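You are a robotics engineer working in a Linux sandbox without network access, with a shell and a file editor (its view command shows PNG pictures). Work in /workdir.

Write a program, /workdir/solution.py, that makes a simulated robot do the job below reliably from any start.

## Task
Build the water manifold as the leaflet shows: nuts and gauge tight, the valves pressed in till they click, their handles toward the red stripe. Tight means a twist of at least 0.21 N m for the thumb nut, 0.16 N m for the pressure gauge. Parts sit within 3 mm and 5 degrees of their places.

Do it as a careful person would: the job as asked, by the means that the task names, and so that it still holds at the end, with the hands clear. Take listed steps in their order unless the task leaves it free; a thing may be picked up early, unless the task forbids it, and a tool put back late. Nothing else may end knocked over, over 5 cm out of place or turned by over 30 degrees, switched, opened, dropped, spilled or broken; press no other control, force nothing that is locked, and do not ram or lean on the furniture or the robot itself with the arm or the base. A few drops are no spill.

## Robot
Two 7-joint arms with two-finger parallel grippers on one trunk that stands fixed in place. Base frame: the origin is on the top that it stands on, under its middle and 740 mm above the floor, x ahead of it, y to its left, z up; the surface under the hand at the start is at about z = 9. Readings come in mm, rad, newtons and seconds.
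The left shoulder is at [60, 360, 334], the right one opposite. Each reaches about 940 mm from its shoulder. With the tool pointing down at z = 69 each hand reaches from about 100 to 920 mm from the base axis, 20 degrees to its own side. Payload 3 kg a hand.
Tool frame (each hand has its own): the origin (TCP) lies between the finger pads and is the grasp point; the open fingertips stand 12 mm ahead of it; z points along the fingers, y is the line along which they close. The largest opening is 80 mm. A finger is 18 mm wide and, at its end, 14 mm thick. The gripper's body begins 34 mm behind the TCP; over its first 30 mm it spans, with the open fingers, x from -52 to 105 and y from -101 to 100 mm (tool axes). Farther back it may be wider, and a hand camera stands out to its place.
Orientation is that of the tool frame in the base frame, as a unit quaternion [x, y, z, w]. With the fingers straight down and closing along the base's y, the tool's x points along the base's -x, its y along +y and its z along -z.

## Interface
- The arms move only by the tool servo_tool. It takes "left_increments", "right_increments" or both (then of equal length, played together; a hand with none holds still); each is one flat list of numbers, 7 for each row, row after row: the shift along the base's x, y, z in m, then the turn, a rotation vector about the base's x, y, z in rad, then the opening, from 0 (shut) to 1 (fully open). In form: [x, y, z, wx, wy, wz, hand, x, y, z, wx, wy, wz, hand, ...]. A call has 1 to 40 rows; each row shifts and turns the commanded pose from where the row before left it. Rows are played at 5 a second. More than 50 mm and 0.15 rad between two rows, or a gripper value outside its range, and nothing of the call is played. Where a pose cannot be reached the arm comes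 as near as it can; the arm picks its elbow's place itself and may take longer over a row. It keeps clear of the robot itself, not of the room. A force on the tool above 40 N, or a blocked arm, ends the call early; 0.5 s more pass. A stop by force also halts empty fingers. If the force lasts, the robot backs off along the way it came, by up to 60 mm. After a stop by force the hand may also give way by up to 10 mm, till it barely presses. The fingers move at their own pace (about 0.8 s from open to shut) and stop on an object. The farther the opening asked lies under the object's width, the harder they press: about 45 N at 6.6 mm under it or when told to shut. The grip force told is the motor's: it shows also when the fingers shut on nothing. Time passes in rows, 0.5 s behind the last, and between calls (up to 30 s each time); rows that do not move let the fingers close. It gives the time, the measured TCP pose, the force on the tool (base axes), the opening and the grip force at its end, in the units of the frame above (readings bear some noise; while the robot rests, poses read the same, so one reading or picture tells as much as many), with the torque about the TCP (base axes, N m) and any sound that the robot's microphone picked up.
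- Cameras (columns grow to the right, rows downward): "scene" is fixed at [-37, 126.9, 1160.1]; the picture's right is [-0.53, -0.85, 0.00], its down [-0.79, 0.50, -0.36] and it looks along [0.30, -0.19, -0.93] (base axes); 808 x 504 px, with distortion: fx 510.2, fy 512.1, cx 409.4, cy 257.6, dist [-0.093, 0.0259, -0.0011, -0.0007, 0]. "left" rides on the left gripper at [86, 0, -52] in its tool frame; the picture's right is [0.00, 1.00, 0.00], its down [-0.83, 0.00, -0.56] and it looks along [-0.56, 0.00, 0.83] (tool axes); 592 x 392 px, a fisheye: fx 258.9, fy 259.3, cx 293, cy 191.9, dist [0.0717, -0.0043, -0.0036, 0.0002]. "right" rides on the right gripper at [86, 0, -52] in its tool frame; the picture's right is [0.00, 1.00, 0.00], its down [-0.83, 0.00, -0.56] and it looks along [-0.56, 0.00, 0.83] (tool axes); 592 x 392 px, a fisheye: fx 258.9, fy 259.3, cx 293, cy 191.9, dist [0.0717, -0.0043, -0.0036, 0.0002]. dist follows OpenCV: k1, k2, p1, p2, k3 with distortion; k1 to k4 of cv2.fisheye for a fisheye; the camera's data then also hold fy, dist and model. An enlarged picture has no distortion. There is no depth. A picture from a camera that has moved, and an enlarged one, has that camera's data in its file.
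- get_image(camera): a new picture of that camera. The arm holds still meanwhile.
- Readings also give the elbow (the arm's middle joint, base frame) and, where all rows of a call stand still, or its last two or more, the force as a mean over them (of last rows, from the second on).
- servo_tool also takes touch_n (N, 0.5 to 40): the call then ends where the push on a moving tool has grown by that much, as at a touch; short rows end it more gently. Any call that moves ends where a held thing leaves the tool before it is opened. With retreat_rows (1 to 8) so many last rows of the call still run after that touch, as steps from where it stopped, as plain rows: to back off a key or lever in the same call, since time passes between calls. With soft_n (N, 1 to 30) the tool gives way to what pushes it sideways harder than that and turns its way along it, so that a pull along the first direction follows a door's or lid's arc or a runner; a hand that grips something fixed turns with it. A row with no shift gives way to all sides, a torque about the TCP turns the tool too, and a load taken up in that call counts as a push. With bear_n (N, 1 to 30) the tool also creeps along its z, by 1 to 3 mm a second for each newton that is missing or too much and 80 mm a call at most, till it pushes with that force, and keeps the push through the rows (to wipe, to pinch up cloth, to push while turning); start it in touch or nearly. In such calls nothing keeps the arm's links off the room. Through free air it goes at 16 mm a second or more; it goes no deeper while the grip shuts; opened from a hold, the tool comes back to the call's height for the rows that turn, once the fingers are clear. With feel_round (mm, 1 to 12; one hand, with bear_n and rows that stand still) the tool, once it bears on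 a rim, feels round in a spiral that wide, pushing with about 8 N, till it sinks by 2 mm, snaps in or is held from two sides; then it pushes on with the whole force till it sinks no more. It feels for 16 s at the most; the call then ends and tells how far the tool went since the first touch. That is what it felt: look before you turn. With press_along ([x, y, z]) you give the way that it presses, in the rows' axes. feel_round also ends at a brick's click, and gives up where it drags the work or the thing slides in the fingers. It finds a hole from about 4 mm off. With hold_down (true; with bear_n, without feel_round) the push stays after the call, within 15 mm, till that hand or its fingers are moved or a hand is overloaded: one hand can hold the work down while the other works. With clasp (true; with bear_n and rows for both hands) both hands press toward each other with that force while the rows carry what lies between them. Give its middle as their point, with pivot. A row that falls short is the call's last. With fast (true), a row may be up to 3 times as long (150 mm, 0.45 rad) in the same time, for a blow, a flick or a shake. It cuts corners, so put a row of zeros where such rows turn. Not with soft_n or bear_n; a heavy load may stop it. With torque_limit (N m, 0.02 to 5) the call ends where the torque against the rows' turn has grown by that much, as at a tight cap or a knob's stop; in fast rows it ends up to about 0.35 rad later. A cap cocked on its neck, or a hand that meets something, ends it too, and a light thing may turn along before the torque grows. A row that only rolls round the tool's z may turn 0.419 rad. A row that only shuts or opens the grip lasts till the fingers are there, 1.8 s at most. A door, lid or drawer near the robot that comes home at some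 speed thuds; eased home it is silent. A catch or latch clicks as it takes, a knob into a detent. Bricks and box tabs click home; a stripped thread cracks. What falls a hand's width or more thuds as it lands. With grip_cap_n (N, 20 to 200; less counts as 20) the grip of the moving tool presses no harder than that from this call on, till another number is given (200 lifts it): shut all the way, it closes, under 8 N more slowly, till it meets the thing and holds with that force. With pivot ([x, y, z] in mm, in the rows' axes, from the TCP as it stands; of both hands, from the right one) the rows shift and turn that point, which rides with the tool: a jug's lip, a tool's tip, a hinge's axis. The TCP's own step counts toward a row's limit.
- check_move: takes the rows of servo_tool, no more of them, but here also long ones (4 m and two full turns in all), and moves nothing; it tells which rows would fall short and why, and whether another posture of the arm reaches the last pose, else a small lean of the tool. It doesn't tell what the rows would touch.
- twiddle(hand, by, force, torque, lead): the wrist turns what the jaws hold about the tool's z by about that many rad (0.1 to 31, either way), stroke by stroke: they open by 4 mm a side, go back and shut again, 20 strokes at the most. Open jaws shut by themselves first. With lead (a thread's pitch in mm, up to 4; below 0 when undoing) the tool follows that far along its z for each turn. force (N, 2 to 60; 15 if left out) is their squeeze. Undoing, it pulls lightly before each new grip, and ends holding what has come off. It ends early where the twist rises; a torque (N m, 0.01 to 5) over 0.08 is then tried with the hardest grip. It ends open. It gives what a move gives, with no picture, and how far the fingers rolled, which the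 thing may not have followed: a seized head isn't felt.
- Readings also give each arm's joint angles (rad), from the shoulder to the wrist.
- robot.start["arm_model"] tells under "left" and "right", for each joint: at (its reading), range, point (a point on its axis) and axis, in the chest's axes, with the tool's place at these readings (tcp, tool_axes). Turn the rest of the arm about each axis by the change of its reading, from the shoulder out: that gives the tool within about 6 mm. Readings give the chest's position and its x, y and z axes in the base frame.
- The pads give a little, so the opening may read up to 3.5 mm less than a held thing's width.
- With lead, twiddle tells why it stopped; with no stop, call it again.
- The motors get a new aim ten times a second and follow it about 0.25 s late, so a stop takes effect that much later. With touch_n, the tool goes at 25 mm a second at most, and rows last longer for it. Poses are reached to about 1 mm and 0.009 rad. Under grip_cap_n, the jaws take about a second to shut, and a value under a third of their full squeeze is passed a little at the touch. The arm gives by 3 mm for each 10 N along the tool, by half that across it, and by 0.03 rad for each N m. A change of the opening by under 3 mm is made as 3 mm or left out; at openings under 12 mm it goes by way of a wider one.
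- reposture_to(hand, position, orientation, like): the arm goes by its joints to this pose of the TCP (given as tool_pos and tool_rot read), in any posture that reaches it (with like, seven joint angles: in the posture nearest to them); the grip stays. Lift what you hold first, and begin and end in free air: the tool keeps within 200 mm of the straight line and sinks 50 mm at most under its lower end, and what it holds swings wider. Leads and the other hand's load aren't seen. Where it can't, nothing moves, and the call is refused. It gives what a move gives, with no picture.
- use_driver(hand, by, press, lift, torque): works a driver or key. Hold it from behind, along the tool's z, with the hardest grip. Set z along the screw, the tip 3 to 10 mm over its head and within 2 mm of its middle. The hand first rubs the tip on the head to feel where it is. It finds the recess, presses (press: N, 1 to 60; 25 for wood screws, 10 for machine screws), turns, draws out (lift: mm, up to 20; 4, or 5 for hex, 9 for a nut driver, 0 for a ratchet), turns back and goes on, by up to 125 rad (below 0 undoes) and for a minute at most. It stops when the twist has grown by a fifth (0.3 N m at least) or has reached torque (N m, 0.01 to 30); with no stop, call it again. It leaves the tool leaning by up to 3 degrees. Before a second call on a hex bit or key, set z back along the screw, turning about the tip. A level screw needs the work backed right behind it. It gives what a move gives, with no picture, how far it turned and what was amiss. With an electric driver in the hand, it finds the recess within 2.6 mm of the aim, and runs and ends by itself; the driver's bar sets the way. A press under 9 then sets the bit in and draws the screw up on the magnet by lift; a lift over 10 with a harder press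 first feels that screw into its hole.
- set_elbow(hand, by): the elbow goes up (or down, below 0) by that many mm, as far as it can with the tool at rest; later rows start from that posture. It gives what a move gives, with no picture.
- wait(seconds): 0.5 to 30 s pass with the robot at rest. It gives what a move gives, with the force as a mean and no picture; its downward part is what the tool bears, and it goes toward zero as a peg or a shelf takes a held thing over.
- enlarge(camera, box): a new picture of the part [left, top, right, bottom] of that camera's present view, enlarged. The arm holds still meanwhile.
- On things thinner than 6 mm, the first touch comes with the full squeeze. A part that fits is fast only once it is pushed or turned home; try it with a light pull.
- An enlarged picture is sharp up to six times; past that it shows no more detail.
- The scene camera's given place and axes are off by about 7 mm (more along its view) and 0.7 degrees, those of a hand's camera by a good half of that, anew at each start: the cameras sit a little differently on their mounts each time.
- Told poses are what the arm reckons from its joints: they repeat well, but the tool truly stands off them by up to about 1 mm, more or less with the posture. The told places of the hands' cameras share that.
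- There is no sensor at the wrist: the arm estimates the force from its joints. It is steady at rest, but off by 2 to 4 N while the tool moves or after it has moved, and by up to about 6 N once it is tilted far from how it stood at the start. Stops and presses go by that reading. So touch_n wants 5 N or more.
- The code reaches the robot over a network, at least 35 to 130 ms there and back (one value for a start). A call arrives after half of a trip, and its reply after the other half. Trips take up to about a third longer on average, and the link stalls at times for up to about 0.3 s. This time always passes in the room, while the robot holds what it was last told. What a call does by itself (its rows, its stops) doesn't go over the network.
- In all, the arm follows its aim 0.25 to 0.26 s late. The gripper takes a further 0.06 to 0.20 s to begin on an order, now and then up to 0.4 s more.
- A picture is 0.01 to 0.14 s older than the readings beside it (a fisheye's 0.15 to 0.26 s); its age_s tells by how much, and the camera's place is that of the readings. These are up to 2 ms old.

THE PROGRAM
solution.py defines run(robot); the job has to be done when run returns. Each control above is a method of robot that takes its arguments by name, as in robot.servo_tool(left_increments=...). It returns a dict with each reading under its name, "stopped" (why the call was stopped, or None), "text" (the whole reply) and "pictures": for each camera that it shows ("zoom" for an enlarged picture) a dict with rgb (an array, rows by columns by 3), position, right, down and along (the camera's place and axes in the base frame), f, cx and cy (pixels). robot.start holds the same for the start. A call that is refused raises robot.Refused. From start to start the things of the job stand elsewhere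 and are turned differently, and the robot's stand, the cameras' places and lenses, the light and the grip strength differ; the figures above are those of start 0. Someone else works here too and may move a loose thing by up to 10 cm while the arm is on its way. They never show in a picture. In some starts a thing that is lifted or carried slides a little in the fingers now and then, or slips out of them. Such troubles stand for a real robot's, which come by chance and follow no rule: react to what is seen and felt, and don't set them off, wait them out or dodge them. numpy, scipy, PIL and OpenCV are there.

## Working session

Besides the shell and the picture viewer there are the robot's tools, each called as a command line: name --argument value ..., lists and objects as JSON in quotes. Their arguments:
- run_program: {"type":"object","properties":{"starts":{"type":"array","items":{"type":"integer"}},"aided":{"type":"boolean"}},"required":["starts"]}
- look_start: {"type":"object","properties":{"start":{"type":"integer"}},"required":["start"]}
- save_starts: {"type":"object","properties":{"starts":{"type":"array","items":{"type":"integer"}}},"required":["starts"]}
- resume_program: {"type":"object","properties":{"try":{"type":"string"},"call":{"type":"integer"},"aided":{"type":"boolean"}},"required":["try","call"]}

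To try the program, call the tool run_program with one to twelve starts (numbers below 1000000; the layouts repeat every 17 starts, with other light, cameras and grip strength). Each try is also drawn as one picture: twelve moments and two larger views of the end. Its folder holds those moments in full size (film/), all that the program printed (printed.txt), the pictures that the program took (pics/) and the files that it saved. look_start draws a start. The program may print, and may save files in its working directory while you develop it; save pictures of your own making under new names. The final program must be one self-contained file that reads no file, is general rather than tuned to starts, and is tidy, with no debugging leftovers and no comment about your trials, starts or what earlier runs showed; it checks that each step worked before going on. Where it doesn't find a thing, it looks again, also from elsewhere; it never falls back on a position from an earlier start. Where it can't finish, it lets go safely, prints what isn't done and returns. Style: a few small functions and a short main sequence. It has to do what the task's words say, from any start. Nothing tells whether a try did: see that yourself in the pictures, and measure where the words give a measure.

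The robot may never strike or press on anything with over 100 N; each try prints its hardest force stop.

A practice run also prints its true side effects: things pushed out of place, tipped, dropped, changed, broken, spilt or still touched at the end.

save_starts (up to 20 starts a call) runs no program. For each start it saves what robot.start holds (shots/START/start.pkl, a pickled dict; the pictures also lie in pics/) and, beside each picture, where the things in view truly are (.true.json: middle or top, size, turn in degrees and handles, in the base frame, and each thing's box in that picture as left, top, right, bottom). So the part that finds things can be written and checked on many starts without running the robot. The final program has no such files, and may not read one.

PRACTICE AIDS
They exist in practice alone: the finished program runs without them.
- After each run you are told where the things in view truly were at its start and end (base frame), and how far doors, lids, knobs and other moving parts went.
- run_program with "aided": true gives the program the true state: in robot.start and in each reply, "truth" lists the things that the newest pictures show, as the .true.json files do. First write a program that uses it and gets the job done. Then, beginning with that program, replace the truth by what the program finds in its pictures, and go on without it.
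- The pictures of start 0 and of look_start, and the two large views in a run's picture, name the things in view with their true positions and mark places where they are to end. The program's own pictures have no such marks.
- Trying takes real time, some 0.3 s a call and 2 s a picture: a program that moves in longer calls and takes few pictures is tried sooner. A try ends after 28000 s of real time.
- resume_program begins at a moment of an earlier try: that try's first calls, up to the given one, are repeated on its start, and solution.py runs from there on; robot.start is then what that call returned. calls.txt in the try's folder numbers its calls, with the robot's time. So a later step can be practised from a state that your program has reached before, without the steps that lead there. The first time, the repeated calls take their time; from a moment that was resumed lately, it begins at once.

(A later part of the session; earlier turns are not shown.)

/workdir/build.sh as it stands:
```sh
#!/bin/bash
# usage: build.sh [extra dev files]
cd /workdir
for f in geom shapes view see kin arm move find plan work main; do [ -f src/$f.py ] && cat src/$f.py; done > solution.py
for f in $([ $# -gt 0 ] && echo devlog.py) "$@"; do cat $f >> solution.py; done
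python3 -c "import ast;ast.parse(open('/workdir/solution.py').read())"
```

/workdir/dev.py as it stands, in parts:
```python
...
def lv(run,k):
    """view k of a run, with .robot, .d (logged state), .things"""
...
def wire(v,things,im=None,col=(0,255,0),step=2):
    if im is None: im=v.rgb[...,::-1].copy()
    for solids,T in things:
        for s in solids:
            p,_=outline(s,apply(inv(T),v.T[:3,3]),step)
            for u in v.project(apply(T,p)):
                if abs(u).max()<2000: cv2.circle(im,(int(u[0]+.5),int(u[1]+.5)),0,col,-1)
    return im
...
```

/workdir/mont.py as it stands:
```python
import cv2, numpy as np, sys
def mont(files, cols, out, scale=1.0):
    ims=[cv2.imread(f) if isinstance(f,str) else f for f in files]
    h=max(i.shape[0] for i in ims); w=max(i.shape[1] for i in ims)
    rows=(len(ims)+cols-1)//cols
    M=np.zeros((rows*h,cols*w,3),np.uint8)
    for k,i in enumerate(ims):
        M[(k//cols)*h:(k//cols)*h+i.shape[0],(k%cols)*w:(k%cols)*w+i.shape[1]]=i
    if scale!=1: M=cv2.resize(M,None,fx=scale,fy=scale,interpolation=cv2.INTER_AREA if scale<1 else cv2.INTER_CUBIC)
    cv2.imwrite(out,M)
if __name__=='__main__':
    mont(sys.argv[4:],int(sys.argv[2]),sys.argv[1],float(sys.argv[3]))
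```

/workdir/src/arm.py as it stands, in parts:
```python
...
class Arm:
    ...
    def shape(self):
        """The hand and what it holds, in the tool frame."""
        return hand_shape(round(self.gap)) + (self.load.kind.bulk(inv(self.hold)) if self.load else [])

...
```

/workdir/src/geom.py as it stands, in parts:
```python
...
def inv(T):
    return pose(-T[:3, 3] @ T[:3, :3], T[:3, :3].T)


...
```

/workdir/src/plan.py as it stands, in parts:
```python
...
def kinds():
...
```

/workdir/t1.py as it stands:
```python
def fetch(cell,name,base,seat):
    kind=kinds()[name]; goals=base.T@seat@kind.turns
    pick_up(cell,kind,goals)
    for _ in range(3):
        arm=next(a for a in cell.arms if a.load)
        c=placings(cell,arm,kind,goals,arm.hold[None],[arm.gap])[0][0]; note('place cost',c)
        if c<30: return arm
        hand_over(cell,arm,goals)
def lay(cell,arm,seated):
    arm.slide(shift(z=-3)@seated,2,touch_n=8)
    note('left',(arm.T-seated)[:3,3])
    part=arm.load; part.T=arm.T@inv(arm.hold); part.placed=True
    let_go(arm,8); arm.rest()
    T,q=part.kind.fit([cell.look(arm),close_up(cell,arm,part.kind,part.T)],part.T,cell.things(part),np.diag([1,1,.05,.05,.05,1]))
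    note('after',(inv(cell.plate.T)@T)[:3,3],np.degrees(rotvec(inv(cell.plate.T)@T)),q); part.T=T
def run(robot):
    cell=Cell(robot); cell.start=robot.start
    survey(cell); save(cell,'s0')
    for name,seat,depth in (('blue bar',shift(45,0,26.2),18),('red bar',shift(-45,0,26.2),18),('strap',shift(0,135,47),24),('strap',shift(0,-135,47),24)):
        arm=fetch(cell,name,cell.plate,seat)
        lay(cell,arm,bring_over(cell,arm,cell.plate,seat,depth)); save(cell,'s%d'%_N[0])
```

```bash
cd /workdir && cat src/plan.py src/work.py; cat dev.py
```

```text
# ---------------------------------------------------------------- the parts and how they can be held

SPARE, BACK = 12, 60


def pinches(point, closing, width, cost, depths=(0, 4, 8)):
    """Grasps across a thing from all sides: the tool's pose in the thing's frame, the width and the cost."""
    first = -Z if abs(closing[2]) < 0.5 else X
    for y, angle, depth in itertools.product((closing, -closing), np.radians(np.arange(0, 360, 15)), depths):
        z = apply(spin(y, angle), first)
        yield pose(point - depth * z, np.array([np.cross(y, z), y, z]).T), width, cost + depth ** 2 / 50


def round_pinches(height, width, cost, depths=(0, 4, 8), step=30):
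    for angle in np.radians(np.arange(0, 180, step)):
        yield from pinches(Z * height, apply(spin(Z, angle), X), width, cost, depths)


class Kind(Looks):
    """A kind of part: how it looks, lies, is held and goes in."""

    def __init__(self, name, shape, step, ups, turns, grasps, lowest):
        super().__init__(shape, step)
        self.name, self.ups, self.lowest = name, ups, lowest
        self.turns = np.array([spin(Z, 2 * np.pi * k / turns) for k in range(turns)])
        self.grasps, self.widths, self.costs = (np.array(column) for column in zip(*grasps))
        fits = self.room_for(lambda width: hand_shape(width + 2, BACK), np.eye(4), [(shape, np.eye(4))]) > 0
        self.grasps, self.widths, self.costs = self.grasps[fits], self.widths[fits], self.costs[fits]

    def bulk(self, T):
        return [Solid(None, apply(T, solid.points)) for solid in self.shape if solid.colour != "bore"]

    def room_for(self, hand, T, things):
        """The room that a hand, given for each width, has at each grasp of a part at T."""
        room = np.zeros(len(self.grasps))
        for width in set(self.widths):
            room[self.widths == width] = gaps(hand(int(width)), T @ self.grasps[self.widths == width], things, 12)
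        return room

    def beside(self, hold, width):
        """The added cost of each grasp while the other hand has this hold."""
        room = self.room_for(open_hand, np.eye(4), [(open_hand(width), hold)])
        return np.where(room > 3, (12 - room) / 4, np.inf)

    @functools.cache
    def beside_grasp(self, k):
        return self.beside(self.grasps[k], int(self.widths[k]))

    def puts_in(self, hold):
        """Whether a hold is one from above that leaves the part's underside free."""
        return hold[2, 2] < -0.985 and hold[2, 3] >= self.lowest


def open_hand(width):
    return hand_shape(min(80, width + SPARE), BACK)


def bar_kind(colour):
    grasps = [*pinches((0, 8, 20), X, 29, 0, (0, 6)), *pinches((0, 8, 15), Z, 30, 1, (2,))]
    return Kind(f"{colour} bar", bar_shape(colour), 8, [Z, X, -X], 1, grasps, 17)


def valve_kind(colour):
    grasps = [*round_pinches(4.5, 15, 0.5, step=15), *round_pinches(62, 22, 1.5, step=15), *pinches(Z * 33.4, Z, 67, 2),
              *pinches(Z * 44, Y, 23, 0), *pinches((6, 0, 44), X, 35, 1), *pinches((6, 0, 30), X, 35, 1)]
    return Kind(f"{colour} valve", valve_shape(colour), 3.5, [Y, -Y, X, Z, -Z], 1, grasps, 38)


@functools.cache
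def kinds():
    strap = [grasp for x in (0, -42, 42) for grasp in pinches((x, 0, 13), Y, 24, abs(x) / 40, (2, 5))]
    strap += [grasp for x in (0, -42, 42) for grasp in pinches((x, 0, 13), Z, 8, 1, (2,))]
    gauge = [*round_pinches(31, 50, 0, (0, 4)), *round_pinches(8, 19, 1, (0, 4))]
    return {kind.name: kind for kind in [
        bar_kind("red"), bar_kind("blue"), valve_kind("red"), valve_kind("blue"),
        Kind("gauge", GAUGE, 4, [Z, -Z], 12, gauge, 28), Kind("strap", STRAP, 4.5, [Z, -Z, Y], 2, strap, 11),
        Kind("nut", NUT, 3, [Z, -Z], 12, [*round_pinches(13, 31, 0, (2.5, 8)), *round_pinches(-2, 17, 2, (0,))], 13)]}


class Part:
    def __init__(self, kind, T=None):
        self.kind, self.T, self.placed, self.tries = kind, T, False, 0


# ---------------------------------------------------------------- choosing grasps

HOVER, HANDOVER = 45, 4


def reach_costs(cell, arm, tools, aside, without=None):
    """Postures for tool poses and for the same poses shifted aside, and the cost of reaching both."""
    if not len(tools):
        return np.zeros((0, 7)), np.zeros(0)
    q, cost = arm.chain.solve(tools)
    q_aside, reached = arm.chain.follow(aside, q, 16)
    room = np.minimum(*(cell.room(arm, each, hand_shape(40)[-1:], without=without) for each in (q, q_aside)))
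    return q_aside, np.where(reached & (room > 5), (cost + arm.chain.strain(q_aside)) / 2, np.inf)


def placings(cell, arm, kind, goals, holds, widths):
    """For each hold the cost of putting the part at its best goal, which goal that is, and the posture above it."""
    tools = goals[None] @ holds[:, None]
    room = np.array([gaps(hand_shape(int(width) + 6, BACK), row, cell.things(), 10) if kind.puts_in(hold)
                     else np.zeros(len(goals)) for row, hold, width in zip(tools, holds, widths)])
    cost, q = np.full(room.shape, np.inf), np.zeros((*room.shape, 7))
    q[room > 1], cost[room > 1] = reach_costs(cell, arm, tools[room > 1], shift(z=HOVER) @ tools[room > 1])
    best = cost.argmin(1)
    return cost.min(1) + 20 * (1 + holds[:, 2, 2]), best, q[np.arange(len(holds)), best]


def prospects(cell, kind, goals):
    """For each arm what each grasp will cost till the part is at a goal, with one handover at most."""
    direct = {arm: placings(cell, arm, kind, goals, kind.grasps, kind.widths)[0] + kind.costs for arm in cell.arms}
    return {arm: np.min([direct[arm]] + [kind.costs + HANDOVER + kind.beside_grasp(k) + cost
                                         for k, cost in enumerate(direct[cell.other(arm)]) if cost < np.inf], 0)
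            for arm in cell.arms}


def pickings(cell, part, goals):
    """The ways to pick a part up that lead to a goal, best first: cost, arm, grasp and the posture before it."""
    kind, options = part.kind, []
    room, later = kind.room_for(open_hand, part.T, cell.things(part)), prospects(cell, kind, goals)
    ks = np.flatnonzero(room > 1.5)
    for arm in cell.arms:
        tools = part.T @ kind.grasps[ks]
        postures, costs = reach_costs(cell, arm, tools, tools @ shift(z=-BACK), part)
        costs += np.maximum(0, 3 - room[ks]) + 3 * (1 + tools[:, 2, 2])
        for i in np.argsort(costs + np.minimum(later[arm][ks], 12))[:min(30, np.isfinite(costs).sum())]:
            twice = kind.costs[ks[i]] + HANDOVER + np.min(kind.beside_grasp(int(ks[i])) + later[cell.other(arm)])
            options.append((costs[i] + min(later[arm][ks[i]], twice), arm, ks[i], postures[i]))
    return sorted([option for option in options if option[0] < 60], key=lambda option: option[0])


def meeting(cell, giver, grasp):
    """Where the giver should hold its part for the other hand to take a grasp: cost, the part's pose, both postures."""
    taker, rng = cell.other(giver), np.random.default_rng(0)
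    poses = np.tile(np.eye(4), (3000, 1, 1))
    poses[:, :3, :3] = Rotation.random(3000, random_state=0).as_matrix()
    poses[:, :3, 3] = rng.uniform((280, -170, 130), (470, 170, 270), (3000, 3))
    ease = sum(((poses @ hold)[:, :3, 2] * unit(poses[:, :3, 3] - arm.chain.point[0] - 200 * Z)).sum(1)
               for arm, hold in ((giver, giver.hold), (taker, grasp)))
    poses = poses[np.argsort(-ease)[:120]]
    q_giver, cost = giver.chain.solve(poses @ giver.hold)
    q_taker, more = reach_costs(cell, taker, poses @ grasp, poses @ grasp @ shift(z=-BACK))
    room = np.minimum(cell.room(giver, q_giver), gaps(hand_shape(80, BACK), poses @ grasp, cell.things()))
    links = np.linalg.norm(giver.chain.links(q_giver)[:, :, None] - taker.chain.links(q_taker)[:, None], axis=3).min((1, 2))
    cost = np.where((room > 25) & (links > 2 * LINK_RADIUS + 30), cost + more + poses[:, 2, 3] / 100, np.inf)
    k = cost.argmin()
    return cost[k], poses[k], q_giver[k], q_taker[k]


# ---------------------------------------------------------------- taking parts

HELD = [1, .02, 1, .03, 1, .03]


def inspect(cell, part):
    """Look at a part from two sides and learn how it, and what lies about it, stands now."""
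    middle, views = apply(part.T, part.kind.centre), []

    def from_aside(_, ways):
        return 6 * (1 - ways[:, 2]) + sum(25 * np.maximum(0, ways @ unit(view.T[:3, 3] - middle) - 0.8) for view in views)

    for _ in range(2):
        views.append(cell.look(go_look(cell, cell.arms, middle, 210 + part.kind.radius / 2, (0.1, 0.4, 0.65), from_aside)))
    for other in cell.parts:
        if other.T is not None and not other.placed and np.linalg.norm(other.T[:3, 3] - middle) < 150 + other.kind.radius:
            mask_known(views, cell.things(other))
            evidence, seen = other.kind.match(views, other.T[None])
            note("check", other.kind.name, evidence, seen)
            if other is part or evidence < 0.2 * seen - 0.05:
                other.T = None
    find_parts(cell, views, middle, (140, 140))
    if part.T is None or np.linalg.norm(apply(part.T, part.kind.centre) - middle) > 40:
        raise Trouble(f"the {part.kind.name} has been moved")


def close_up(cell, arm, kind, T):
    return cell.look(arm, apply(T, kind.corners))


def grasp(cell, arm, part, k):
    """From before a grasp: go in, close the fingers and see that they hold the part."""
    before, goal, width = arm.T, part.T @ part.kind.grasps[k], part.kind.widths[k]
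    arm.slide(goal @ shift(z=-BACK / 2), 10)
    arm.slide(goal, touch_n=8)
    if apart(arm.T, goal)[0] < 3.5:
        arm.grip(0)
        if -4.5 < arm.gap - width < 4:
            arm.load, arm.hold, arm.width = part, inv(part.T) @ arm.T, arm.gap
            return
        arm.grip(min(80, width + SPARE))
    arm.slide(before, touch_n=15)
    raise Trouble(f"the {part.kind.name} was not where the fingers went")


def measure_hold(cell, arm):
    """See how the part lies between the fingers."""
    kind, slack = arm.load.kind, slack_along(arm.T, HELD)
    arm.rest()
    view, thought = cell.look(arm), arm.T @ inv(arm.hold)
    mask_known([view], [])
    T, _, share = best_pose(kind, [view], np.array([thought] * 4), slack)
    T2, quality = kind.fit([view, close_up(cell, arm, kind, T)], T, [], slack, (3, 2, 1.2))
    note("hold", (inv(arm.T) @ thought)[:3, 3], (inv(thought) @ T)[:3, 3], np.degrees(rotvec(inv(thought) @ T)), (inv(thought) @ T2)[:3, 3], np.degrees(rotvec(inv(thought) @ T2)), "share %.2f q %.2f" % (share, quality))
    arm.hold = inv(T2) @ arm.T


def pick_up(cell, kind, goals):
    """Take up a loose part of a kind in a way that leads to one of the goals."""
    loose = [part for part in cell.parts if part.kind is kind and not part.placed]
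    if all(part.T is None for part in loose):
        find_parts(cell, overview(cell, cell.rng.uniform(-70, 70, 2)), apply(cell.plate.T, (40, 0, 0)), (400, 740))
    part = min(loose, key=lambda part: (part.T is None, part.tries))
    if part.T is None:
        raise Trouble(f"no {kind.name} is to be seen")
    part.tries += 1
    inspect(cell, part)
    for cost, arm, k, q in pickings(cell, part, goals)[:6]:
        note("pick", kind.name, arm.name, "%.1f" % cost, kind.widths[k], kind.grasps[k][:3, 3], kind.grasps[k][:3, 2], (part.T @ kind.grasps[k])[:3, 2])
        with contextlib.suppress(Trouble):
            arm.grip(min(80, kind.widths[k] + SPARE))
            travel(cell, arm, part.T @ kind.grasps[k] @ shift(z=-BACK), q)
            break
    else:
        raise Trouble(f"the {kind.name} cannot be reached")
    arm.rest()
    T, quality = kind.fit([close_up(cell, arm, kind, part.T)], part.T, cell.things(part), np.diag([1, 1, .01, .01, .01, 1]))
    note("last look", (inv(part.T) @ T)[:3, 3], np.degrees(rotvec(inv(part.T) @ T)), quality)
    if quality < 0.3:
        raise Trouble(f"the {kind.name} has been moved")
    part.T = T
    grasp(cell, arm, part, k)
    before = arm.T @ shift(z=-BACK)
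    arm.slide(shift(z=12) @ arm.T)
    arm.slide(before, 8)
    measure_hold(cell, arm)


def hand_over(cell, giver, goals):
    """Pass the part to the other hand, which takes it by a grasp that leads to a goal."""
    part, taker, options = giver.load, cell.other(giver), []
    kind = part.kind
    costs = prospects(cell, kind, goals)[taker] + kind.beside(giver.hold, round(giver.gap) + 1)
    for k in np.argsort(costs)[:3]:
        if np.isfinite(costs[k]):
            cost, *where = meeting(cell, giver, kind.grasps[k])
            options.append((cost + costs[k], k, *where))
    cost, k, T, q_giver, q_taker = min(options, key=lambda option: option[0], default=[np.inf] * 5)
    if cost > 60:
        raise Trouble(f"the {kind.name} cannot be passed to the other hand")
    note("meet", [round(o[0], 1) for o in options], kind.widths[k], kind.grasps[k][:3, 3], kind.grasps[k][:3, 2], T[:3, 3], (T @ giver.hold)[:3, 2], (T @ kind.grasps[k])[:3, 2])
    taker.grip(min(80, kind.widths[k] + SPARE))
    travel(cell, giver, T @ giver.hold, q_giver)
    travel(cell, taker, T @ kind.grasps[k] @ shift(z=-BACK), q_taker, beside_other=True)
    measure_hold(cell, giver)
    T = giver.T @ inv(giver.hold)
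    part.T, quality = kind.fit([close_up(cell, taker, kind, T)], T, [], np.eye(6) * 0.03)
    note("taker sees", (inv(T) @ part.T)[:3, 3], np.degrees(rotvec(inv(T) @ part.T)), quality)
    grasp(cell, taker, part, k)
    let_go(giver)
    measure_hold(cell, taker)


def let_go(arm, spare=SPARE):
    arm.load = None
    arm.grip(min(80, arm.gap + spare))
    arm.slide(arm.T @ shift(z=-BACK), 10)


# ---------------------------------------------------------------- putting parts in


def aim(cell, arm, base, seat):
    """See the held part and its place in the same pictures; the tool's pose with the part seated."""
    kind, T = arm.load.kind, arm.T @ inv(arm.hold)
    arm.rest()
    about = apply(base.T @ seat, list(itertools.product((-35, 35), (-35, 35), (0, 20))))
    views = [cell.look(arm), cell.look(arm, np.vstack([about, apply(T, kind.corners)]))]
    T2, quality = kind.fit(views, T, cell.things(), slack_along(arm.T, HELD) * 0.3, (3, 2, 1.2))
    others = [thing for thing in cell.things() if thing[1] is not base.T] + [(kind.shape, T2)]
    place, fits = base.kind.fit(views, base.T, others, np.diag([.1, .1, .02, .002, .002, .005]), (3, 2, 1.2))
    note("aim", (inv(T) @ T2)[:3, 3], np.degrees(rotvec(inv(T) @ T2)), "q %.2f" % quality, (place @ seat - base.T @ seat)[:3, 3], np.degrees(rotvec(place @ inv(base.T))), "q %.2f" % fits)
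    arm.hold = inv(T2) @ arm.T
    return place @ seat @ arm.hold


def bring_over(cell, arm, base, seat, depth):
    """Bring the held part to just over its place; the tool's pose with the part seated."""
    kind = arm.load.kind
    _, (k,), (q,) = placings(cell, arm, kind, base.T @ seat @ kind.turns, arm.hold[None], [arm.gap])
    travel(cell, arm, shift(z=HOVER) @ base.T @ seat @ kind.turns[k] @ arm.hold, q)
    for height in (depth + 10, depth + 3):
        seated = aim(cell, arm, base, seat @ kind.turns[k])
        arm.slide(shift(z=height) @ seated, 4)
    arm.rest()
    arm.slide(shift(z=depth + 3) @ seated)
    return seated
import pickle,sys,glob,json,os
for f in ['geom','shapes','view','see','kin','arm','move','find','plan','work','main']:
    if os.path.exists(f'/workdir/src/{f}.py'): exec(compile(open(f'/workdir/src/{f}.py').read(),f,'exec'))
from mont import mont
np.set_printoptions(precision=2,suppress=True,linewidth=160)
def ortho(view,T,xs,ys,res,grid=10):
    """rectified on plane z=0 of T; picture: x up, y left"""
    gx=np.arange(xs[1],xs[0],-res); gy=np.arange(ys[1],ys[0],-res)
    P=np.stack(np.broadcast_arrays(gx[:,None],gy[None,:],0.),-1)
    im=view.sample(view.rgb,view.project(apply(T,P)))[...,::-1].copy()
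    if grid:
        o=im.copy()
        for x in np.arange(np.ceil(xs[0]/grid)*grid,xs[1],grid):
            r=int(round((xs[1]-x)/res)); cv2.line(o,(0,r),(im.shape[1],r),(0,255,0),1); cv2.putText(im,'%d'%x,(0,r),0,.35,(0,0,0))
        for y in np.arange(np.ceil(ys[0]/grid)*grid,ys[1],grid):
            c=int(round((ys[1]-y)/res)); cv2.line(o,(c,0),(c,im.shape[0]),(0,255,0),1); cv2.putText(im,'%d'%y,(c-8,10),0,.3,(0,0,0))
        im=cv2.addWeighted(im,.8,o,.2,0)
    return im
def draw(view,things,others=(),step=1.5,scale=1,im=None):
    if im is None: im=cv2.resize(view.rgb[...,::-1].copy(),None,fx=scale,fy=scale,interpolation=cv2.INTER_CUBIC)
    for k,(shape,T) in enumerate(things):
        p,o,c=visible_outline(view,shape,T,[t for j,t in enumerate(things) if j!=k]+list(others),step)
        if len(p):
            for u in (view.project(apply(T,p))+.5)*scale-.5: cv2.circle(im,(int(u[0]*16),int(u[1]*16)),12,(0,255,0),-1,cv2.LINE_AA,4)
    return im
def loadpic(f):
    p=json.load(open(f[:-4]+'.json')); p['rgb']=cv2.imread(f)[...,::-1].copy(); return p
def note(*a): print("  #",*a)
def lastrun(s): return sorted(glob.glob(f'/workdir/runs/*_start{s}'))[-1]
_CELLS={}
class FakeRobot:
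    class Refused(Exception):pass
    def __init__(s,st): s.start=st
def lv(run,k):
    """view k of a run, with .robot, .d (logged state), .things"""
    d=pickle.load(open(f'{run}/v{k:03d}.pkl','rb')); s=int(run.split('start')[-1])%17
    if s not in _CELLS: _CELLS[s]=Cell(FakeRobot(pickle.load(open(f'/workdir/shots/{s}/start.pkl','rb'))))
    cell=_CELLS[s]; v=View(d['pic'],d['mount']); v.tool=d['tool']; v.d=d
    v.robot=[(hand_shape(round(d['gap']))[:3],d['tool'])]
    for a,q,g in zip(cell.arms,d['q'],d['gaps']):
        v.robot+=[(BALL,pose(p)) for p in a.chain.links(q[None])[0][:(7 if a.name==d['h'] else 9)]]
        if a.name!=d['h']: v.robot.append((hand_shape(round(g)),a.chain.forward(q[None])[0][0]))
    v.fixed=[(TABLE,np.eye(4)),(POLE,np.eye(4))]+[a.foot for a in cell.arms]+([(PLATE,d['plate']),(WALLS,d['plate'])] if d['plate'] is not None else [])
    v.parts=[(kinds()[n].shape,T) for n,T,p in d['parts'] if T is not None]
    return v
def wire(v,things,im=None,col=(0,255,0),step=2):
    if im is None: im=v.rgb[...,::-1].copy()
    for solids,T in things:
        for s in solids:
            p,_=outline(s,apply(inv(T),v.T[:3,3]),step)
            for u in v.project(apply(T,p)):
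                if abs(u).max()<2000: cv2.circle(im,(int(u[0]+.5),int(u[1]+.5)),0,col,-1)
    return im
def edgepic(v,shape,T,others=(),reach=1.5,step=2,im=None):
    if im is None: im=v.rgb[...,::-1].copy()
    e=find_edges(v,shape,T,list(others)+v.robot,reach,step)
    for p,w,m in zip(v.project(apply(T,e[0])),e[3],misfit(v,e,T)):
        cv2.circle(im,(int(p[0]*16),int(p[1]*16)),10,(0,255,0) if w>.5 and abs(m)<reach/2 else (255,0,255),-1,cv2.LINE_AA,4)
    return im
```

```bash
cd /workdir && cat lg.sh && ./build.sh t1.py && wc -l solution.py
```

```text
#!/bin/bash
# lg.sh start [pattern to drop]
d=$(ls -d /workdir/runs/*_start$1 | tail -1); echo $d; tail -12 $d/printed.txt | cut -c1-200; grep -v "${2:- repost  .*gap [0-9.]* $\| get_im \| enlarg }" $d/log.txt | cut -c1-${W:-330}
1265 solution.py
```

run_program --starts '[0]'

```text
start 0: the program ran to its end; ended at 294 s after 213 calls; force stops 0; side effects: none; picture: runs/014_start0/film.png
truly, at the start (base frame, mm): hot water manifold middle [370.0, 257.0, 23.0], turned -6.0 degrees; cold water manifold middle [205.0, 161.0, 23.0], turned -7.0 degrees; clamp strap middle [382.0, 422.0, 9.0], turned -145.0 degrees; clamp strap middle [527.0, 97.0, 9.0], turned 37.0 degrees; hot outlet valve middle [202.0, -362.0, 12.0], turned 67.0 degrees; hot outlet valve middle [191.0, -231.0, 12.0], turned -109.0 degrees; hot outlet valve middle [576.0, -316.0, 12.0], turned 119.0 degrees; cold outlet valve middle [210.0, -490.0, 12.0], turned -107.0 degrees; cold outlet valve middle [522.0, -194.0, 12.0], turned -159.0 degrees; cold outlet valve middle [578.0, -493.0, 12.0], turned -16.0 degrees; thumb nut middle [476.0, -390.0, 30.0], turned -97.0 degrees; thumb nut middle [382.0, -434.0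, 30.0], turned -70.0 degrees; pressure gauge middle [542.0, -69.0, 21.0], turned -37.0 degrees; manifold leaflet middle [702.0, -41.0, 133.0], turned -89.0 degrees
truly, at the end (base frame, mm): hot water manifold middle [294.0, -21.0, 47.0], turned -91.0 degrees; cold water manifold middle [384.0, -70.0, 59.0], turned -90.0 degrees; clamp strap middle [341.0, 45.0, 73.0], turned 90.0 degrees; clamp strap middle [341.0, -224.0, 55.0], turned 89.0 degrees; hot outlet valve middle [202.0, -362.0, 12.0], turned 67.0 degrees; hot outlet valve middle [191.0, -231.0, 12.0], turned -109.0 degrees; hot outlet valve middle [576.0, -316.0, 12.0], turned 119.0 degrees; cold outlet valve middle [210.0, -490.0, 12.0], turned -107.0 degrees; cold outlet valve middle [522.0, -194.0, 12.0], turned -159.0 degrees; cold outlet valve middle [578.0, -493.0, 12.0], turned -16.0 degrees; thumb nut middle [476.0, -390.0, 30.0], turned -97.0 degrees; thumb nut middle [382.0, -434.0, 30.0], turned -70.0 degrees; pressure gauge middle [542.0, -69.0, 21.0], turned -37.0 degrees; manifold leaflet middle [702.0, -41.0, 133.0], turned -89.0 degrees
```

```bash
cd /workdir && ./lg.sh 0
```

```text
/workdir/runs/014_start0
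  # calib left 4 [ 0.23 -1.53  2.37] [0.41 0.16 0.43] [340.42 -89.64  -0.01] 0.13104698668275422
  # calib right 4 [1.28 1.29 4.57] [-0.14 -0.32 -0.11] [339.9  -89.61  -0.02] 0.10609014734410471
  # fixture [  62.2  -336.82   -0.24] [ 0.03 -0.   -0.09]
  # fixture [266.81  45.59   0.02] [-0.02  0.04  1.25]
  # search red bar [369.5  258.16  22.43] [-0. -0.  1.] ev 3.95 share 0.89 q 0.54 False
  # search blue bar [204.03 160.78  22.43] [0. 0. 1.] ev 3.44 share 0.70 q 0.46 False
  # search red valve [ 201.27 -361.86   12.33] [-0.  1.  0.] ev 3.84 share 0.80 q 0.50 False
  # search red valve [ 576.26 -316.35   12.28] [-0.  1.  0.] ev 3.63 share 0.82 q 0.52 False
  # search red valve [ 183.61 -228.44    5.93] [-0.98 -0.21 -0.  ] ev 2.46 share 0.72 q 0.42 True
  # search blue valve [ 522.2  -194.45   12.18] [ 0.  1. -0.] ev 3.54 share 0.74 q 0.57 False
  # search blue valve [ 577.76 -493.45   12.22] [-0.  1.  0.] ev 2.80 share 0.72 q 0.54 False
  # search blue valve [ 209.66 -490.68   12.2 ] [ 0.  1. -0.] ev 3.24 share 0.71 q 0.51 False
  # search gauge [541.37 -68.69  20.87] [ 0. -0.  1.] ev 1.58 share 0.72 q 0.46 False
  # search strap [381.1  421.72   8.38] [-0. -0.  1.] ev 1.56 share 0.81 q 0.63 False
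  # search strap [526.12  97.52   8.46] [0. 0. 1.] ev 1.53 share 0.72 q 0.54 False
  # search nut [ 382.12 -435.11   29.22] [ 0. -0.  1.] ev 2.35 share 0.73 q 0.61 False
  # search nut [ 475.87 -391.31   29.23] [-0. -0.  1.] ev 2.02 share 0.75 q 0.83 False
SAVED s0 call 57
  # check red bar [2.13] [2.39]
  # check blue bar [1.54] [2.21]
  # search blue bar [204.53 161.49  22.56] [0. 0. 1.] ev 1.58 share 0.72 q 0.70 False
  # pick blue bar right 0.3 29 [ 0.  8. 20.] [ 0.  0. -1.] [-0.  0. -1.]
65 106s/103 R servo_  d=[0. 0. 0.] [248.4  85.1 224.7] F [ 1.4 -0.4 -0.5] gap 40.9 
  # last look [-0.46  0.53  0.  ] [-0.01  0.    0.05] 0.8811881188118812
70 112s/108 R servo_  d=[ -0.79  -0.77 -30.01] [208.8 160.1  50. ] F [ 0.7 -0.3  1. ] gap 40.9 
71 114s/109 R servo_ {'touch_n': 8} d=[ -0.3    0.43 -30.21] [208.2 160.9  19.9] F [-0.2  0.3  0.4] gap 40.9 
72 115s/111 R servo_  d=[0. 0. 0.] [208.3 160.7  20.1] F [2.  1.2 0.5] gap 29.9 
73 116s/113 R servo_  d=[ 0.  0. 12.] [208.1 160.7  31.9] F [ 0.8  0.9 -2. ] gap 29.9 
74 118s/115 R servo_  d=[ 0.67 -0.27 48.2 ] [209.3 160.1  79.6] F [ 1.4  1.1 -2.1] gap 29.9 
  # hold [ 8.39  0.25 20.25] [ -0.07  -6.07 -27.56] [ 0.72 -0.01  0.1 ] [ -0.09  -6.87 -26.32] [-0.17 -0.03 -0.02] share 0.49 q 0.10
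  # place cost 0.11326787119106618
  # aim [-0.   -0.45  0.66] [-0.67 -0.   -0.  ] q 0.10 [ 0.45 -0.5  -0.05] [-0.   -0.   -0.01] q 0.62
84 129s/131 R servo_  d=[ -0.    -0.83 -18.26] [385.7 -75.8 100.2] F [ 0.3  0.1 -1.8] gap 29.9 
  # aim [ 0.   -1.9   2.33] [-1.76 -0.01 -0.01] q 0.20 [ 0.29 -0.25 -0.05] [-0.   -0.   -0.01] q 0.66
88 132s/136 R servo_  d=[-0.26  1.47 -8.79] [385.  -73.9  91.3] F [ 2.1 -0.7 -1.6] gap 29.9 
90 134s/138 R servo_  d=[ 0.44 -0.43  0.11] [385.9 -74.4  90.7] F [ 0.6 -1.7 -2.6] gap 29.9 
91 137s/141 R servo_ {'touch_n': 8} d=[ -0.46   0.07 -23.19] [385.8 -74.4  68.5] F [ 0.3  2.  -1.2] gap 29.9 
  # left [ 0.36 -0.07 -2.01]
92 138s/143 R servo_  d=[0. 0. 0.] [385.8 -74.5  68.5] F [1.5 0.3 0.7] gap 38.0 
93 141s/144 R servo_  d=[-0.08 -3.14 59.92] [386.  -77.5 127.6] F [ 0.   0.9 -2.2] gap 38.0 
  # after [44.38 -1.48 24.27] [ 0.64  0.23 -0.1 ] 0.28052000162633667
SAVED s96 call 96
  # check red bar [2.09] [2.31]
  # check strap [0.84] [1.01]
  # search red bar [369.76 257.39  22.31] [-0. -0.  1.] ev 2.10 share 0.91 q 0.77 False
  # pick red bar right 0.9 29 [ 0.  8. 20.] [ 0.  0. -1.] [ 0. -0. -1.]
104 154s/157 R servo_  d=[0. 0. 0.] [369.4 170.9 224.1] F [ 1.4  0.1 -1. ] gap 40.9 
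  # last look [-0.08 -0.08  0.01] [-0.01 -0.    0.14] 0.922077922077922
109 160s/162 R servo_  d=[  0.28   0.17 -29.91] [374.4 256.7  48.9] F [ 1.2  0.6 -0.5] gap 40.9 
110 162s/163 R servo_ {'touch_n': 8} d=[ -0.01   0.07 -29.21] [374.9 256.7  20.5] F [ 2.1  0.  -1.4] gap 40.9 
111 164s/165 R servo_  d=[0. 0. 0.] [374.8 256.6  20.1] F [ 2.1  0.  -1.4] gap 29.9 
112 165s/167 R servo_  d=[ 0.  0. 12.] [374.9 257.3  32.1] F [ 2.5  0.7 -1.7] gap 29.9 
113 167s/169 R servo_  d=[ 0.16 -0.35 48.  ] [374.6 256.6  80.3] F [ 1.1 -1.  -2.5] gap 29.9 
  # hold [ 7.66 -0.26 20.38] [ -1.11 -51.29 -19.75] [ 2.96  0.12 -0.19] [ -1.09 -54.57 -14.73] [ 0.4   0.12 -0.34] share 0.66 q 0.15
  # place cost 0.16046404332125475
  # aim [ 0.01 -0.62  1.83] [-0.13  0.    0.01] q 0.21 [-1.11 -0.67  0.02] [-0.  0. -0.] q 0.87
122 178s/186 R servo_  d=[ -1.71   0.05 -18.9 ] [294.8 -27.   86.8] F [ 0.8  0.9 -1.8] gap 29.9 
  # aim [ 0.01 -0.38  0.6 ] [0.13 0.   0.  ] q 0.18 [-0.08 -0.36 -0.01] [-0. -0. -0.] q 0.90
126 181s/189 R servo_  d=[ 0.02  1.01 -7.57] [294.1 -26.   79.4] F [ 1.5  0.7 -0.4] gap 29.9 
128 183s/190 R servo_  d=[ 0.62  0.11 -0.07] [294.  -25.8  78.5] F [ 0.5  0.9 -1.3] gap 29.9 
129 186s/192 R servo_ {'touch_n': 8} d=[  0.72  -0.19 -23.17] [295.8 -26.   56.4] F [ 0.1  0.6 -0.5] gap 29.9 
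  # left [ 1.08 -0.01 -1.93]
130 187s/193 R servo_  d=[0. 0. 0.] [295.8 -25.9  56.5] F [-0.3  0.3  1. ] gap 38.0 
131 189s/194 R servo_  d=[ 0.42  0.43 60.  ] [295.9 -25.5 116.4] F [1.  0.2 0.2] gap 38.0 
  # after [-46.23  -1.49  24.33] [ 0.73  0.11 -0.25] 0.522290044144036
SAVED s134 call 134
  # check strap [1.64] [1.82]
  # search strap [381.65 421.38   8.39] [-0. -0.  1.] ev 1.62 share 0.88 q 0.72 False
  # pick strap left 1.7 24 [ 0.  0. 15.] [ 0.  0. -1.] [-0. -0. -1.]
142 205s/205 L servo_  d=[0. 0. 0.] [340.8 640.6 396.9] F [-0.3 -0.7 -0.4] gap 35.9 
  # last look [-0.15  0.34  0.01] [ 0.   -0.01  0.11] 1.0
147 213s/210 L servo_  d=[  0.36   0.02 -29.98] [381.8 421.4  44.7] F [-0.2 -1.5  0.8] gap 35.9 
148 215s/210 L servo_ {'touch_n': 8} d=[  0.05   0.31 -29.78] [382.  422.3  14.8] F [-0.2 -0.4  0.3] gap 35.9 
149 216s/211 L servo_  d=[0. 0. 0.] [382.1 422.2  14.8] F [-0.8  0.   0.4] gap 23.2 
150 217s/212 L servo_  d=[ 0.  0. 12.] [381.5 422.2  26.6] F [-1.4 -1.9 -1.5] gap 23.2 
151 220s/213 L servo_  d=[ 0.81 -0.11 48.2 ] [382.5 421.7  74.9] F [-0.4 -1.1 -1.2] gap 23.2 
  # hold [-0.31 -0.48 14.88] [ 5.11  0.53 -9.69] [ 0.36 -4.89 -0.61] [ 0.22  0.25 -0.4 ] [ 0.42 -0.17 -0.2 ] share 0.50 q 0.82
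  # place cost 0.23054314597445041
  # aim [ 0.56 -0.04 -0.88] [ 0.01 -0.97  0.04] q 0.69 [ 0.39 -0.13  0.03] [-0.  0.  0.] q 0.87
161 230s/223 L servo_  d=[ 0.27 -0.64 -9.81] [340.6  45.1  97.6] F [ 0.  -0.8 -0.5] gap 23.2 
  # aim [-1.26  0.04  1.7 ] [-0.01  1.16  0.03] q 0.88 [ 0.2  -0.25  0.1 ] [-0.    0.   -0.01] q 0.89
165 233s/226 L servo_  d=[-0.79 -0.3  -8.94] [340.4  44.2  88.5] F [-1.4 -0.9 -1.8] gap 23.2 
167 235s/228 L servo_  d=[-0.49  0.5  -0.04] [339.4  44.7  88.3] F [-0.6 -0.6 -1. ] gap 23.2 
168 237s/229 L servo_ {'touch_n': 8} d=[  0.51   0.1  -29.74] [340.5  45.6  81.9] F [-0.1 -0.4 -0.3] gap 23.2 stopped in row 7 (left hand): the force on the tool changed by as much as was asked; the commanded pose now lies on the row's line, as far along as the tool got
  # left [ 0.59  0.8  20.34]
169 238s/230 L servo_  d=[0. 0. 0.] [339.1  45.4  81.9] F [-0.7 -0.5  0.7] gap 31.3 
170 240s/231 L servo_  d=[ 0.   -1.08 59.99] [339.6  44.3 141.6] F [-1.5  0.7 -0.1] gap 31.3 
  # after [  4.31 134.03  67.17] [ -2.41  -0.16 179.9 ] 0.71330353418986
SAVED s173 call 173
  # check gauge [0.58] [1.81]
  # check strap [1.37] [1.93]
  # search strap [527.09  96.98   8.46] [-0. -0.  1.] ev 1.38 share 0.71 q 0.88 False
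  # pick strap left 0.8 24 [ 0.  0. 15.] [ 0.  0. -1.] [ 0. -0. -1.]
181 256s/241 L servo_  d=[0. 0. 0.] [444.1 462.2 397.2] F [-0.3 -0.7 -1. ] gap 36.1 
  # last look [-0.06 -0.03  0.02] [-0.   -0.02 -0.11] 0.9890710382513661
187 266s/246 L servo_  d=[ -0.17  -0.44 -30.19] [526.6  97.1  45. ] F [-1.3  0.2 -0.2] gap 36.1 
188 268s/247 L servo_ {'touch_n': 8} d=[  0.55  -0.15 -29.99] [527.4  96.9  15.3] F [-1.8 -0.3 -0.4] gap 36.1 
189 269s/248 L servo_  d=[0. 0. 0.] [527.3  96.9  15.2] F [-1.8 -0.5 -0.5] gap 23.2 
190 270s/249 L servo_  d=[ 0.  0. 12.] [527.5  97.   26.8] F [-1.  -0.3 -1.4] gap 23.2 
191 272s/250 L servo_  d=[-0.31 -0.32 48.4 ] [527.3  97.   75.1] F [-0.4 -1.  -2. ] gap 23.2 
  # hold [-0.09  0.14 15.19] [ 12.4    0.42 -11.06] [ 0.5  -7.76  0.36] [ 1.86  0.03 -1.46] [ 0.61 -1.12 -0.26] share 0.66 q 0.58
  # place cost 0.23074536076571045
  # aim [ 0.05 -0.03  0.47] [ 0.02 -1.41 -0.06] q 0.61 [ 0.62  0.14 -0.08] [-0. -0. -0.] q 0.76
201 281s/259 L servo_  d=[  0.46  -0.54 -11.44] [ 341.7 -224.9   96.8] F [ 0.3  0.  -0.5] gap 23.2 
  # aim [-1.86 -0.03  1.18] [-0.    1.82 -0.06] q 0.66 [ 0.63  0.03 -0.06] [-0. -0. -0.] q 0.70
205 284s/261 L servo_  d=[-0.99  0.21 -7.5 ] [ 342.  -224.3   89.6] F [-0.5 -0.1 -0.6] gap 23.2 
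207 286s/262 L servo_  d=[-0.69 -0.09  0.  ] [ 340.  -224.7   90.5] F [-0.5 -0.3 -1. ] gap 23.2 
208 290s/265 L servo_ {'touch_n': 8} d=[  0.91   0.11 -30.9 ] [ 341.  -224.7   63.3] F [-1.5  0.  -1. ] gap 23.2 stopped in row 16 (left hand): the force on the tool changed by as much as was asked; the commanded pose now lies on the row's line, as far along as the tool got
  # left [ 0.09 -0.11  0.7 ]
209 291s/266 L servo_  d=[0. 0. 0.] [ 342.1 -225.1   63.1] F [-0.8 -1.4 -1. ] gap 31.3 
210 293s/267 L servo_  d=[-0.36 -0.96 59.99] [ 341.6 -225.4  123.7] F [-1.7 -0.3 -1.3] gap 31.3 
  # after [   1.19 -134.43   47.41] [ -0.89  -0.25 178.76] 0.8666114957508692
SAVED s213 call 213
```

View /workdir/runs/014_start0/film.png

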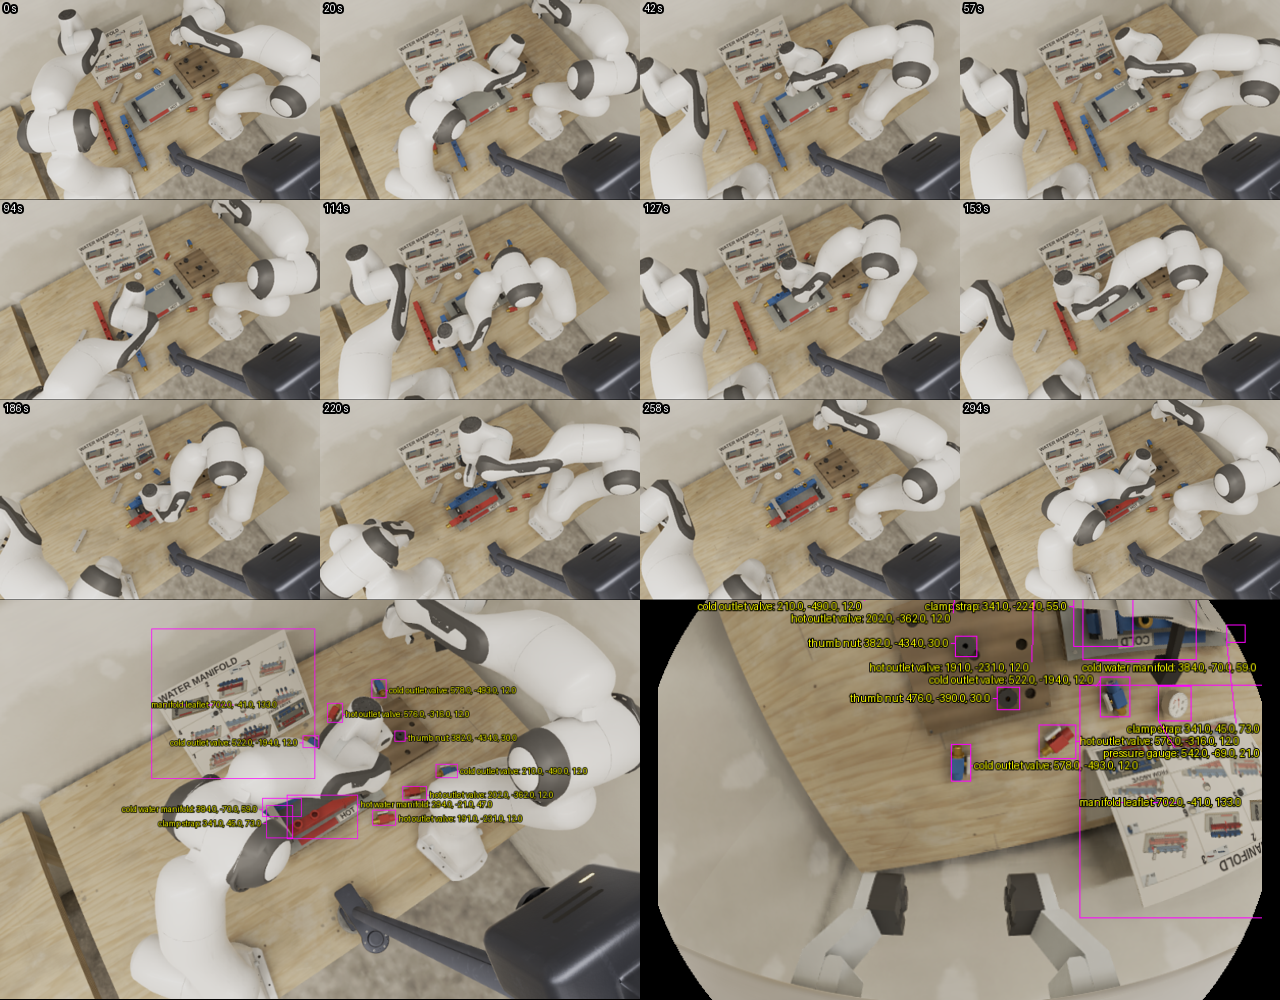

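```bash
cd /workdir && grep -n "get_im\|enlarg" runs/014_start0/log.txt | awk '{print $1,$2,$3,$4,$NF}' | tr '\n' ';' | cut -c1-2500; cat mont.py
```

```text
2:3 3s/2 L get_im 0;5:7 7s/6 L enlarg 1;7:10 11s/10 L enlarg 2;9:13 15s/13 L enlarg 3;12:17 20s/17 L enlarg 4;17:22 28s/24 R enlarg 5;19:25 33s/28 R enlarg 6;21:28 37s/31 R enlarg 7;23:31 43s/36 R enlarg 8;26:34 47s/40 R get_im 9;28:37 50s/43 R get_im 10;30:40 53s/45 R get_im 11;32:43 57s/48 R get_im 12;35:47 62s/52 R get_im 13;38:51 68s/57 L get_im 14;40:54 72s/60 L get_im 15;42:57 75s/62 L get_im 16;60:60 95s/92 L get_im 17;63:64 102s/98 R get_im 18;71:69 110s/107 R enlarg 19;78:76 119s/118 R get_im 20;79:77 119s/119 R enlarg 21;85:82 127s/129 R get_im 22;86:83 127s/129 R enlarg 23;89:86 130s/133 R get_im 24;90:87 130s/134 R enlarg 25;98:95 142s/146 R get_im 26;99:96 142s/146 R enlarg 27;103:99 146s/150 L get_im 28;106:103 150s/154 R get_im 29;114:108 159s/161 R enlarg 30;121:115 168s/171 R get_im 31;122:116 168s/172 R enlarg 32;127:120 176s/184 R get_im 33;128:121 176s/184 R enlarg 34;131:124 179s/187 R get_im 35;132:125 179s/188 R enlarg 36;140:133 190s/195 R get_im 37;141:134 190s/196 R enlarg 38;145:137 194s/198 L get_im 39;148:141 201s/202 R get_im 40;155:146 211s/209 L enlarg 41;162:153 221s/215 L get_im 42;163:154 221s/216 L enlarg 43;169:159 229s/221 L get_im 44;170:160 229s/222 L enlarg 45;173:163 231s/225 L get_im 46;174:164 231s/225 L enlarg 47;182:172 241s/232 L get_im 48;183:173 241s/232 L enlarg 49;187:176 245s/235 L get_im 50;190:180 252s/238 R get_im 51;199:186 264s/246 L enlarg 52;206:193 273s/251 L get_im 53;207:194 273s/252 L enlarg 54;213:199 280s/257 L get_im 55;214:200 280s/258 L enlarg 56;217:203 282s/260 L get_im 57;218:204 282s/260 L enlarg 58;226:212 294s/268 L get_im 59;227:213 294s/268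 L enlarg 60;
import cv2, numpy as np, sys
def mont(files, cols, out, scale=1.0):
    ims=[cv2.imread(f) if isinstance(f,str) else f for f in files]
    h=max(i.shape[0] for i in ims); w=max(i.shape[1] for i in ims)
    rows=(len(ims)+cols-1)//cols
    M=np.zeros((rows*h,cols*w,3),np.uint8)
    for k,i in enumerate(ims):
        M[(k//cols)*h:(k//cols)*h+i.shape[0],(k%cols)*w:(k%cols)*w+i.shape[1]]=i
    if scale!=1: M=cv2.resize(M,None,fx=scale,fy=scale,interpolation=cv2.INTER_AREA if scale<1 else cv2.INTER_CUBIC)
    cv2.imwrite(out,M)
if __name__=='__main__':
    mont(sys.argv[4:],int(sys.argv[2]),sys.argv[1],float(sys.argv[3]))
```

```bash
cd /workdir && cat > /tmp/b.py <<'E'
import sys; sys.path.insert(0,'/workdir')
from dev import *
run='/workdir/runs/014_start0'
ims=[]
for k in (20,21,31,42,43,44,45,46,47):
    v=lv(run,k); kind=kinds()[v.d['load']]
    im=wire(v,[(kind.shape,v.tool@inv(v.d['hold']))],step=3)
    s=min(592/im.shape[1],392/im.shape[0]); ims.append(cv2.resize(im,None,fx=s,fy=s))
mont(ims,3,'/tmp/m.png')
E
python3 /tmp/b.py
```

```text
(no output)
```

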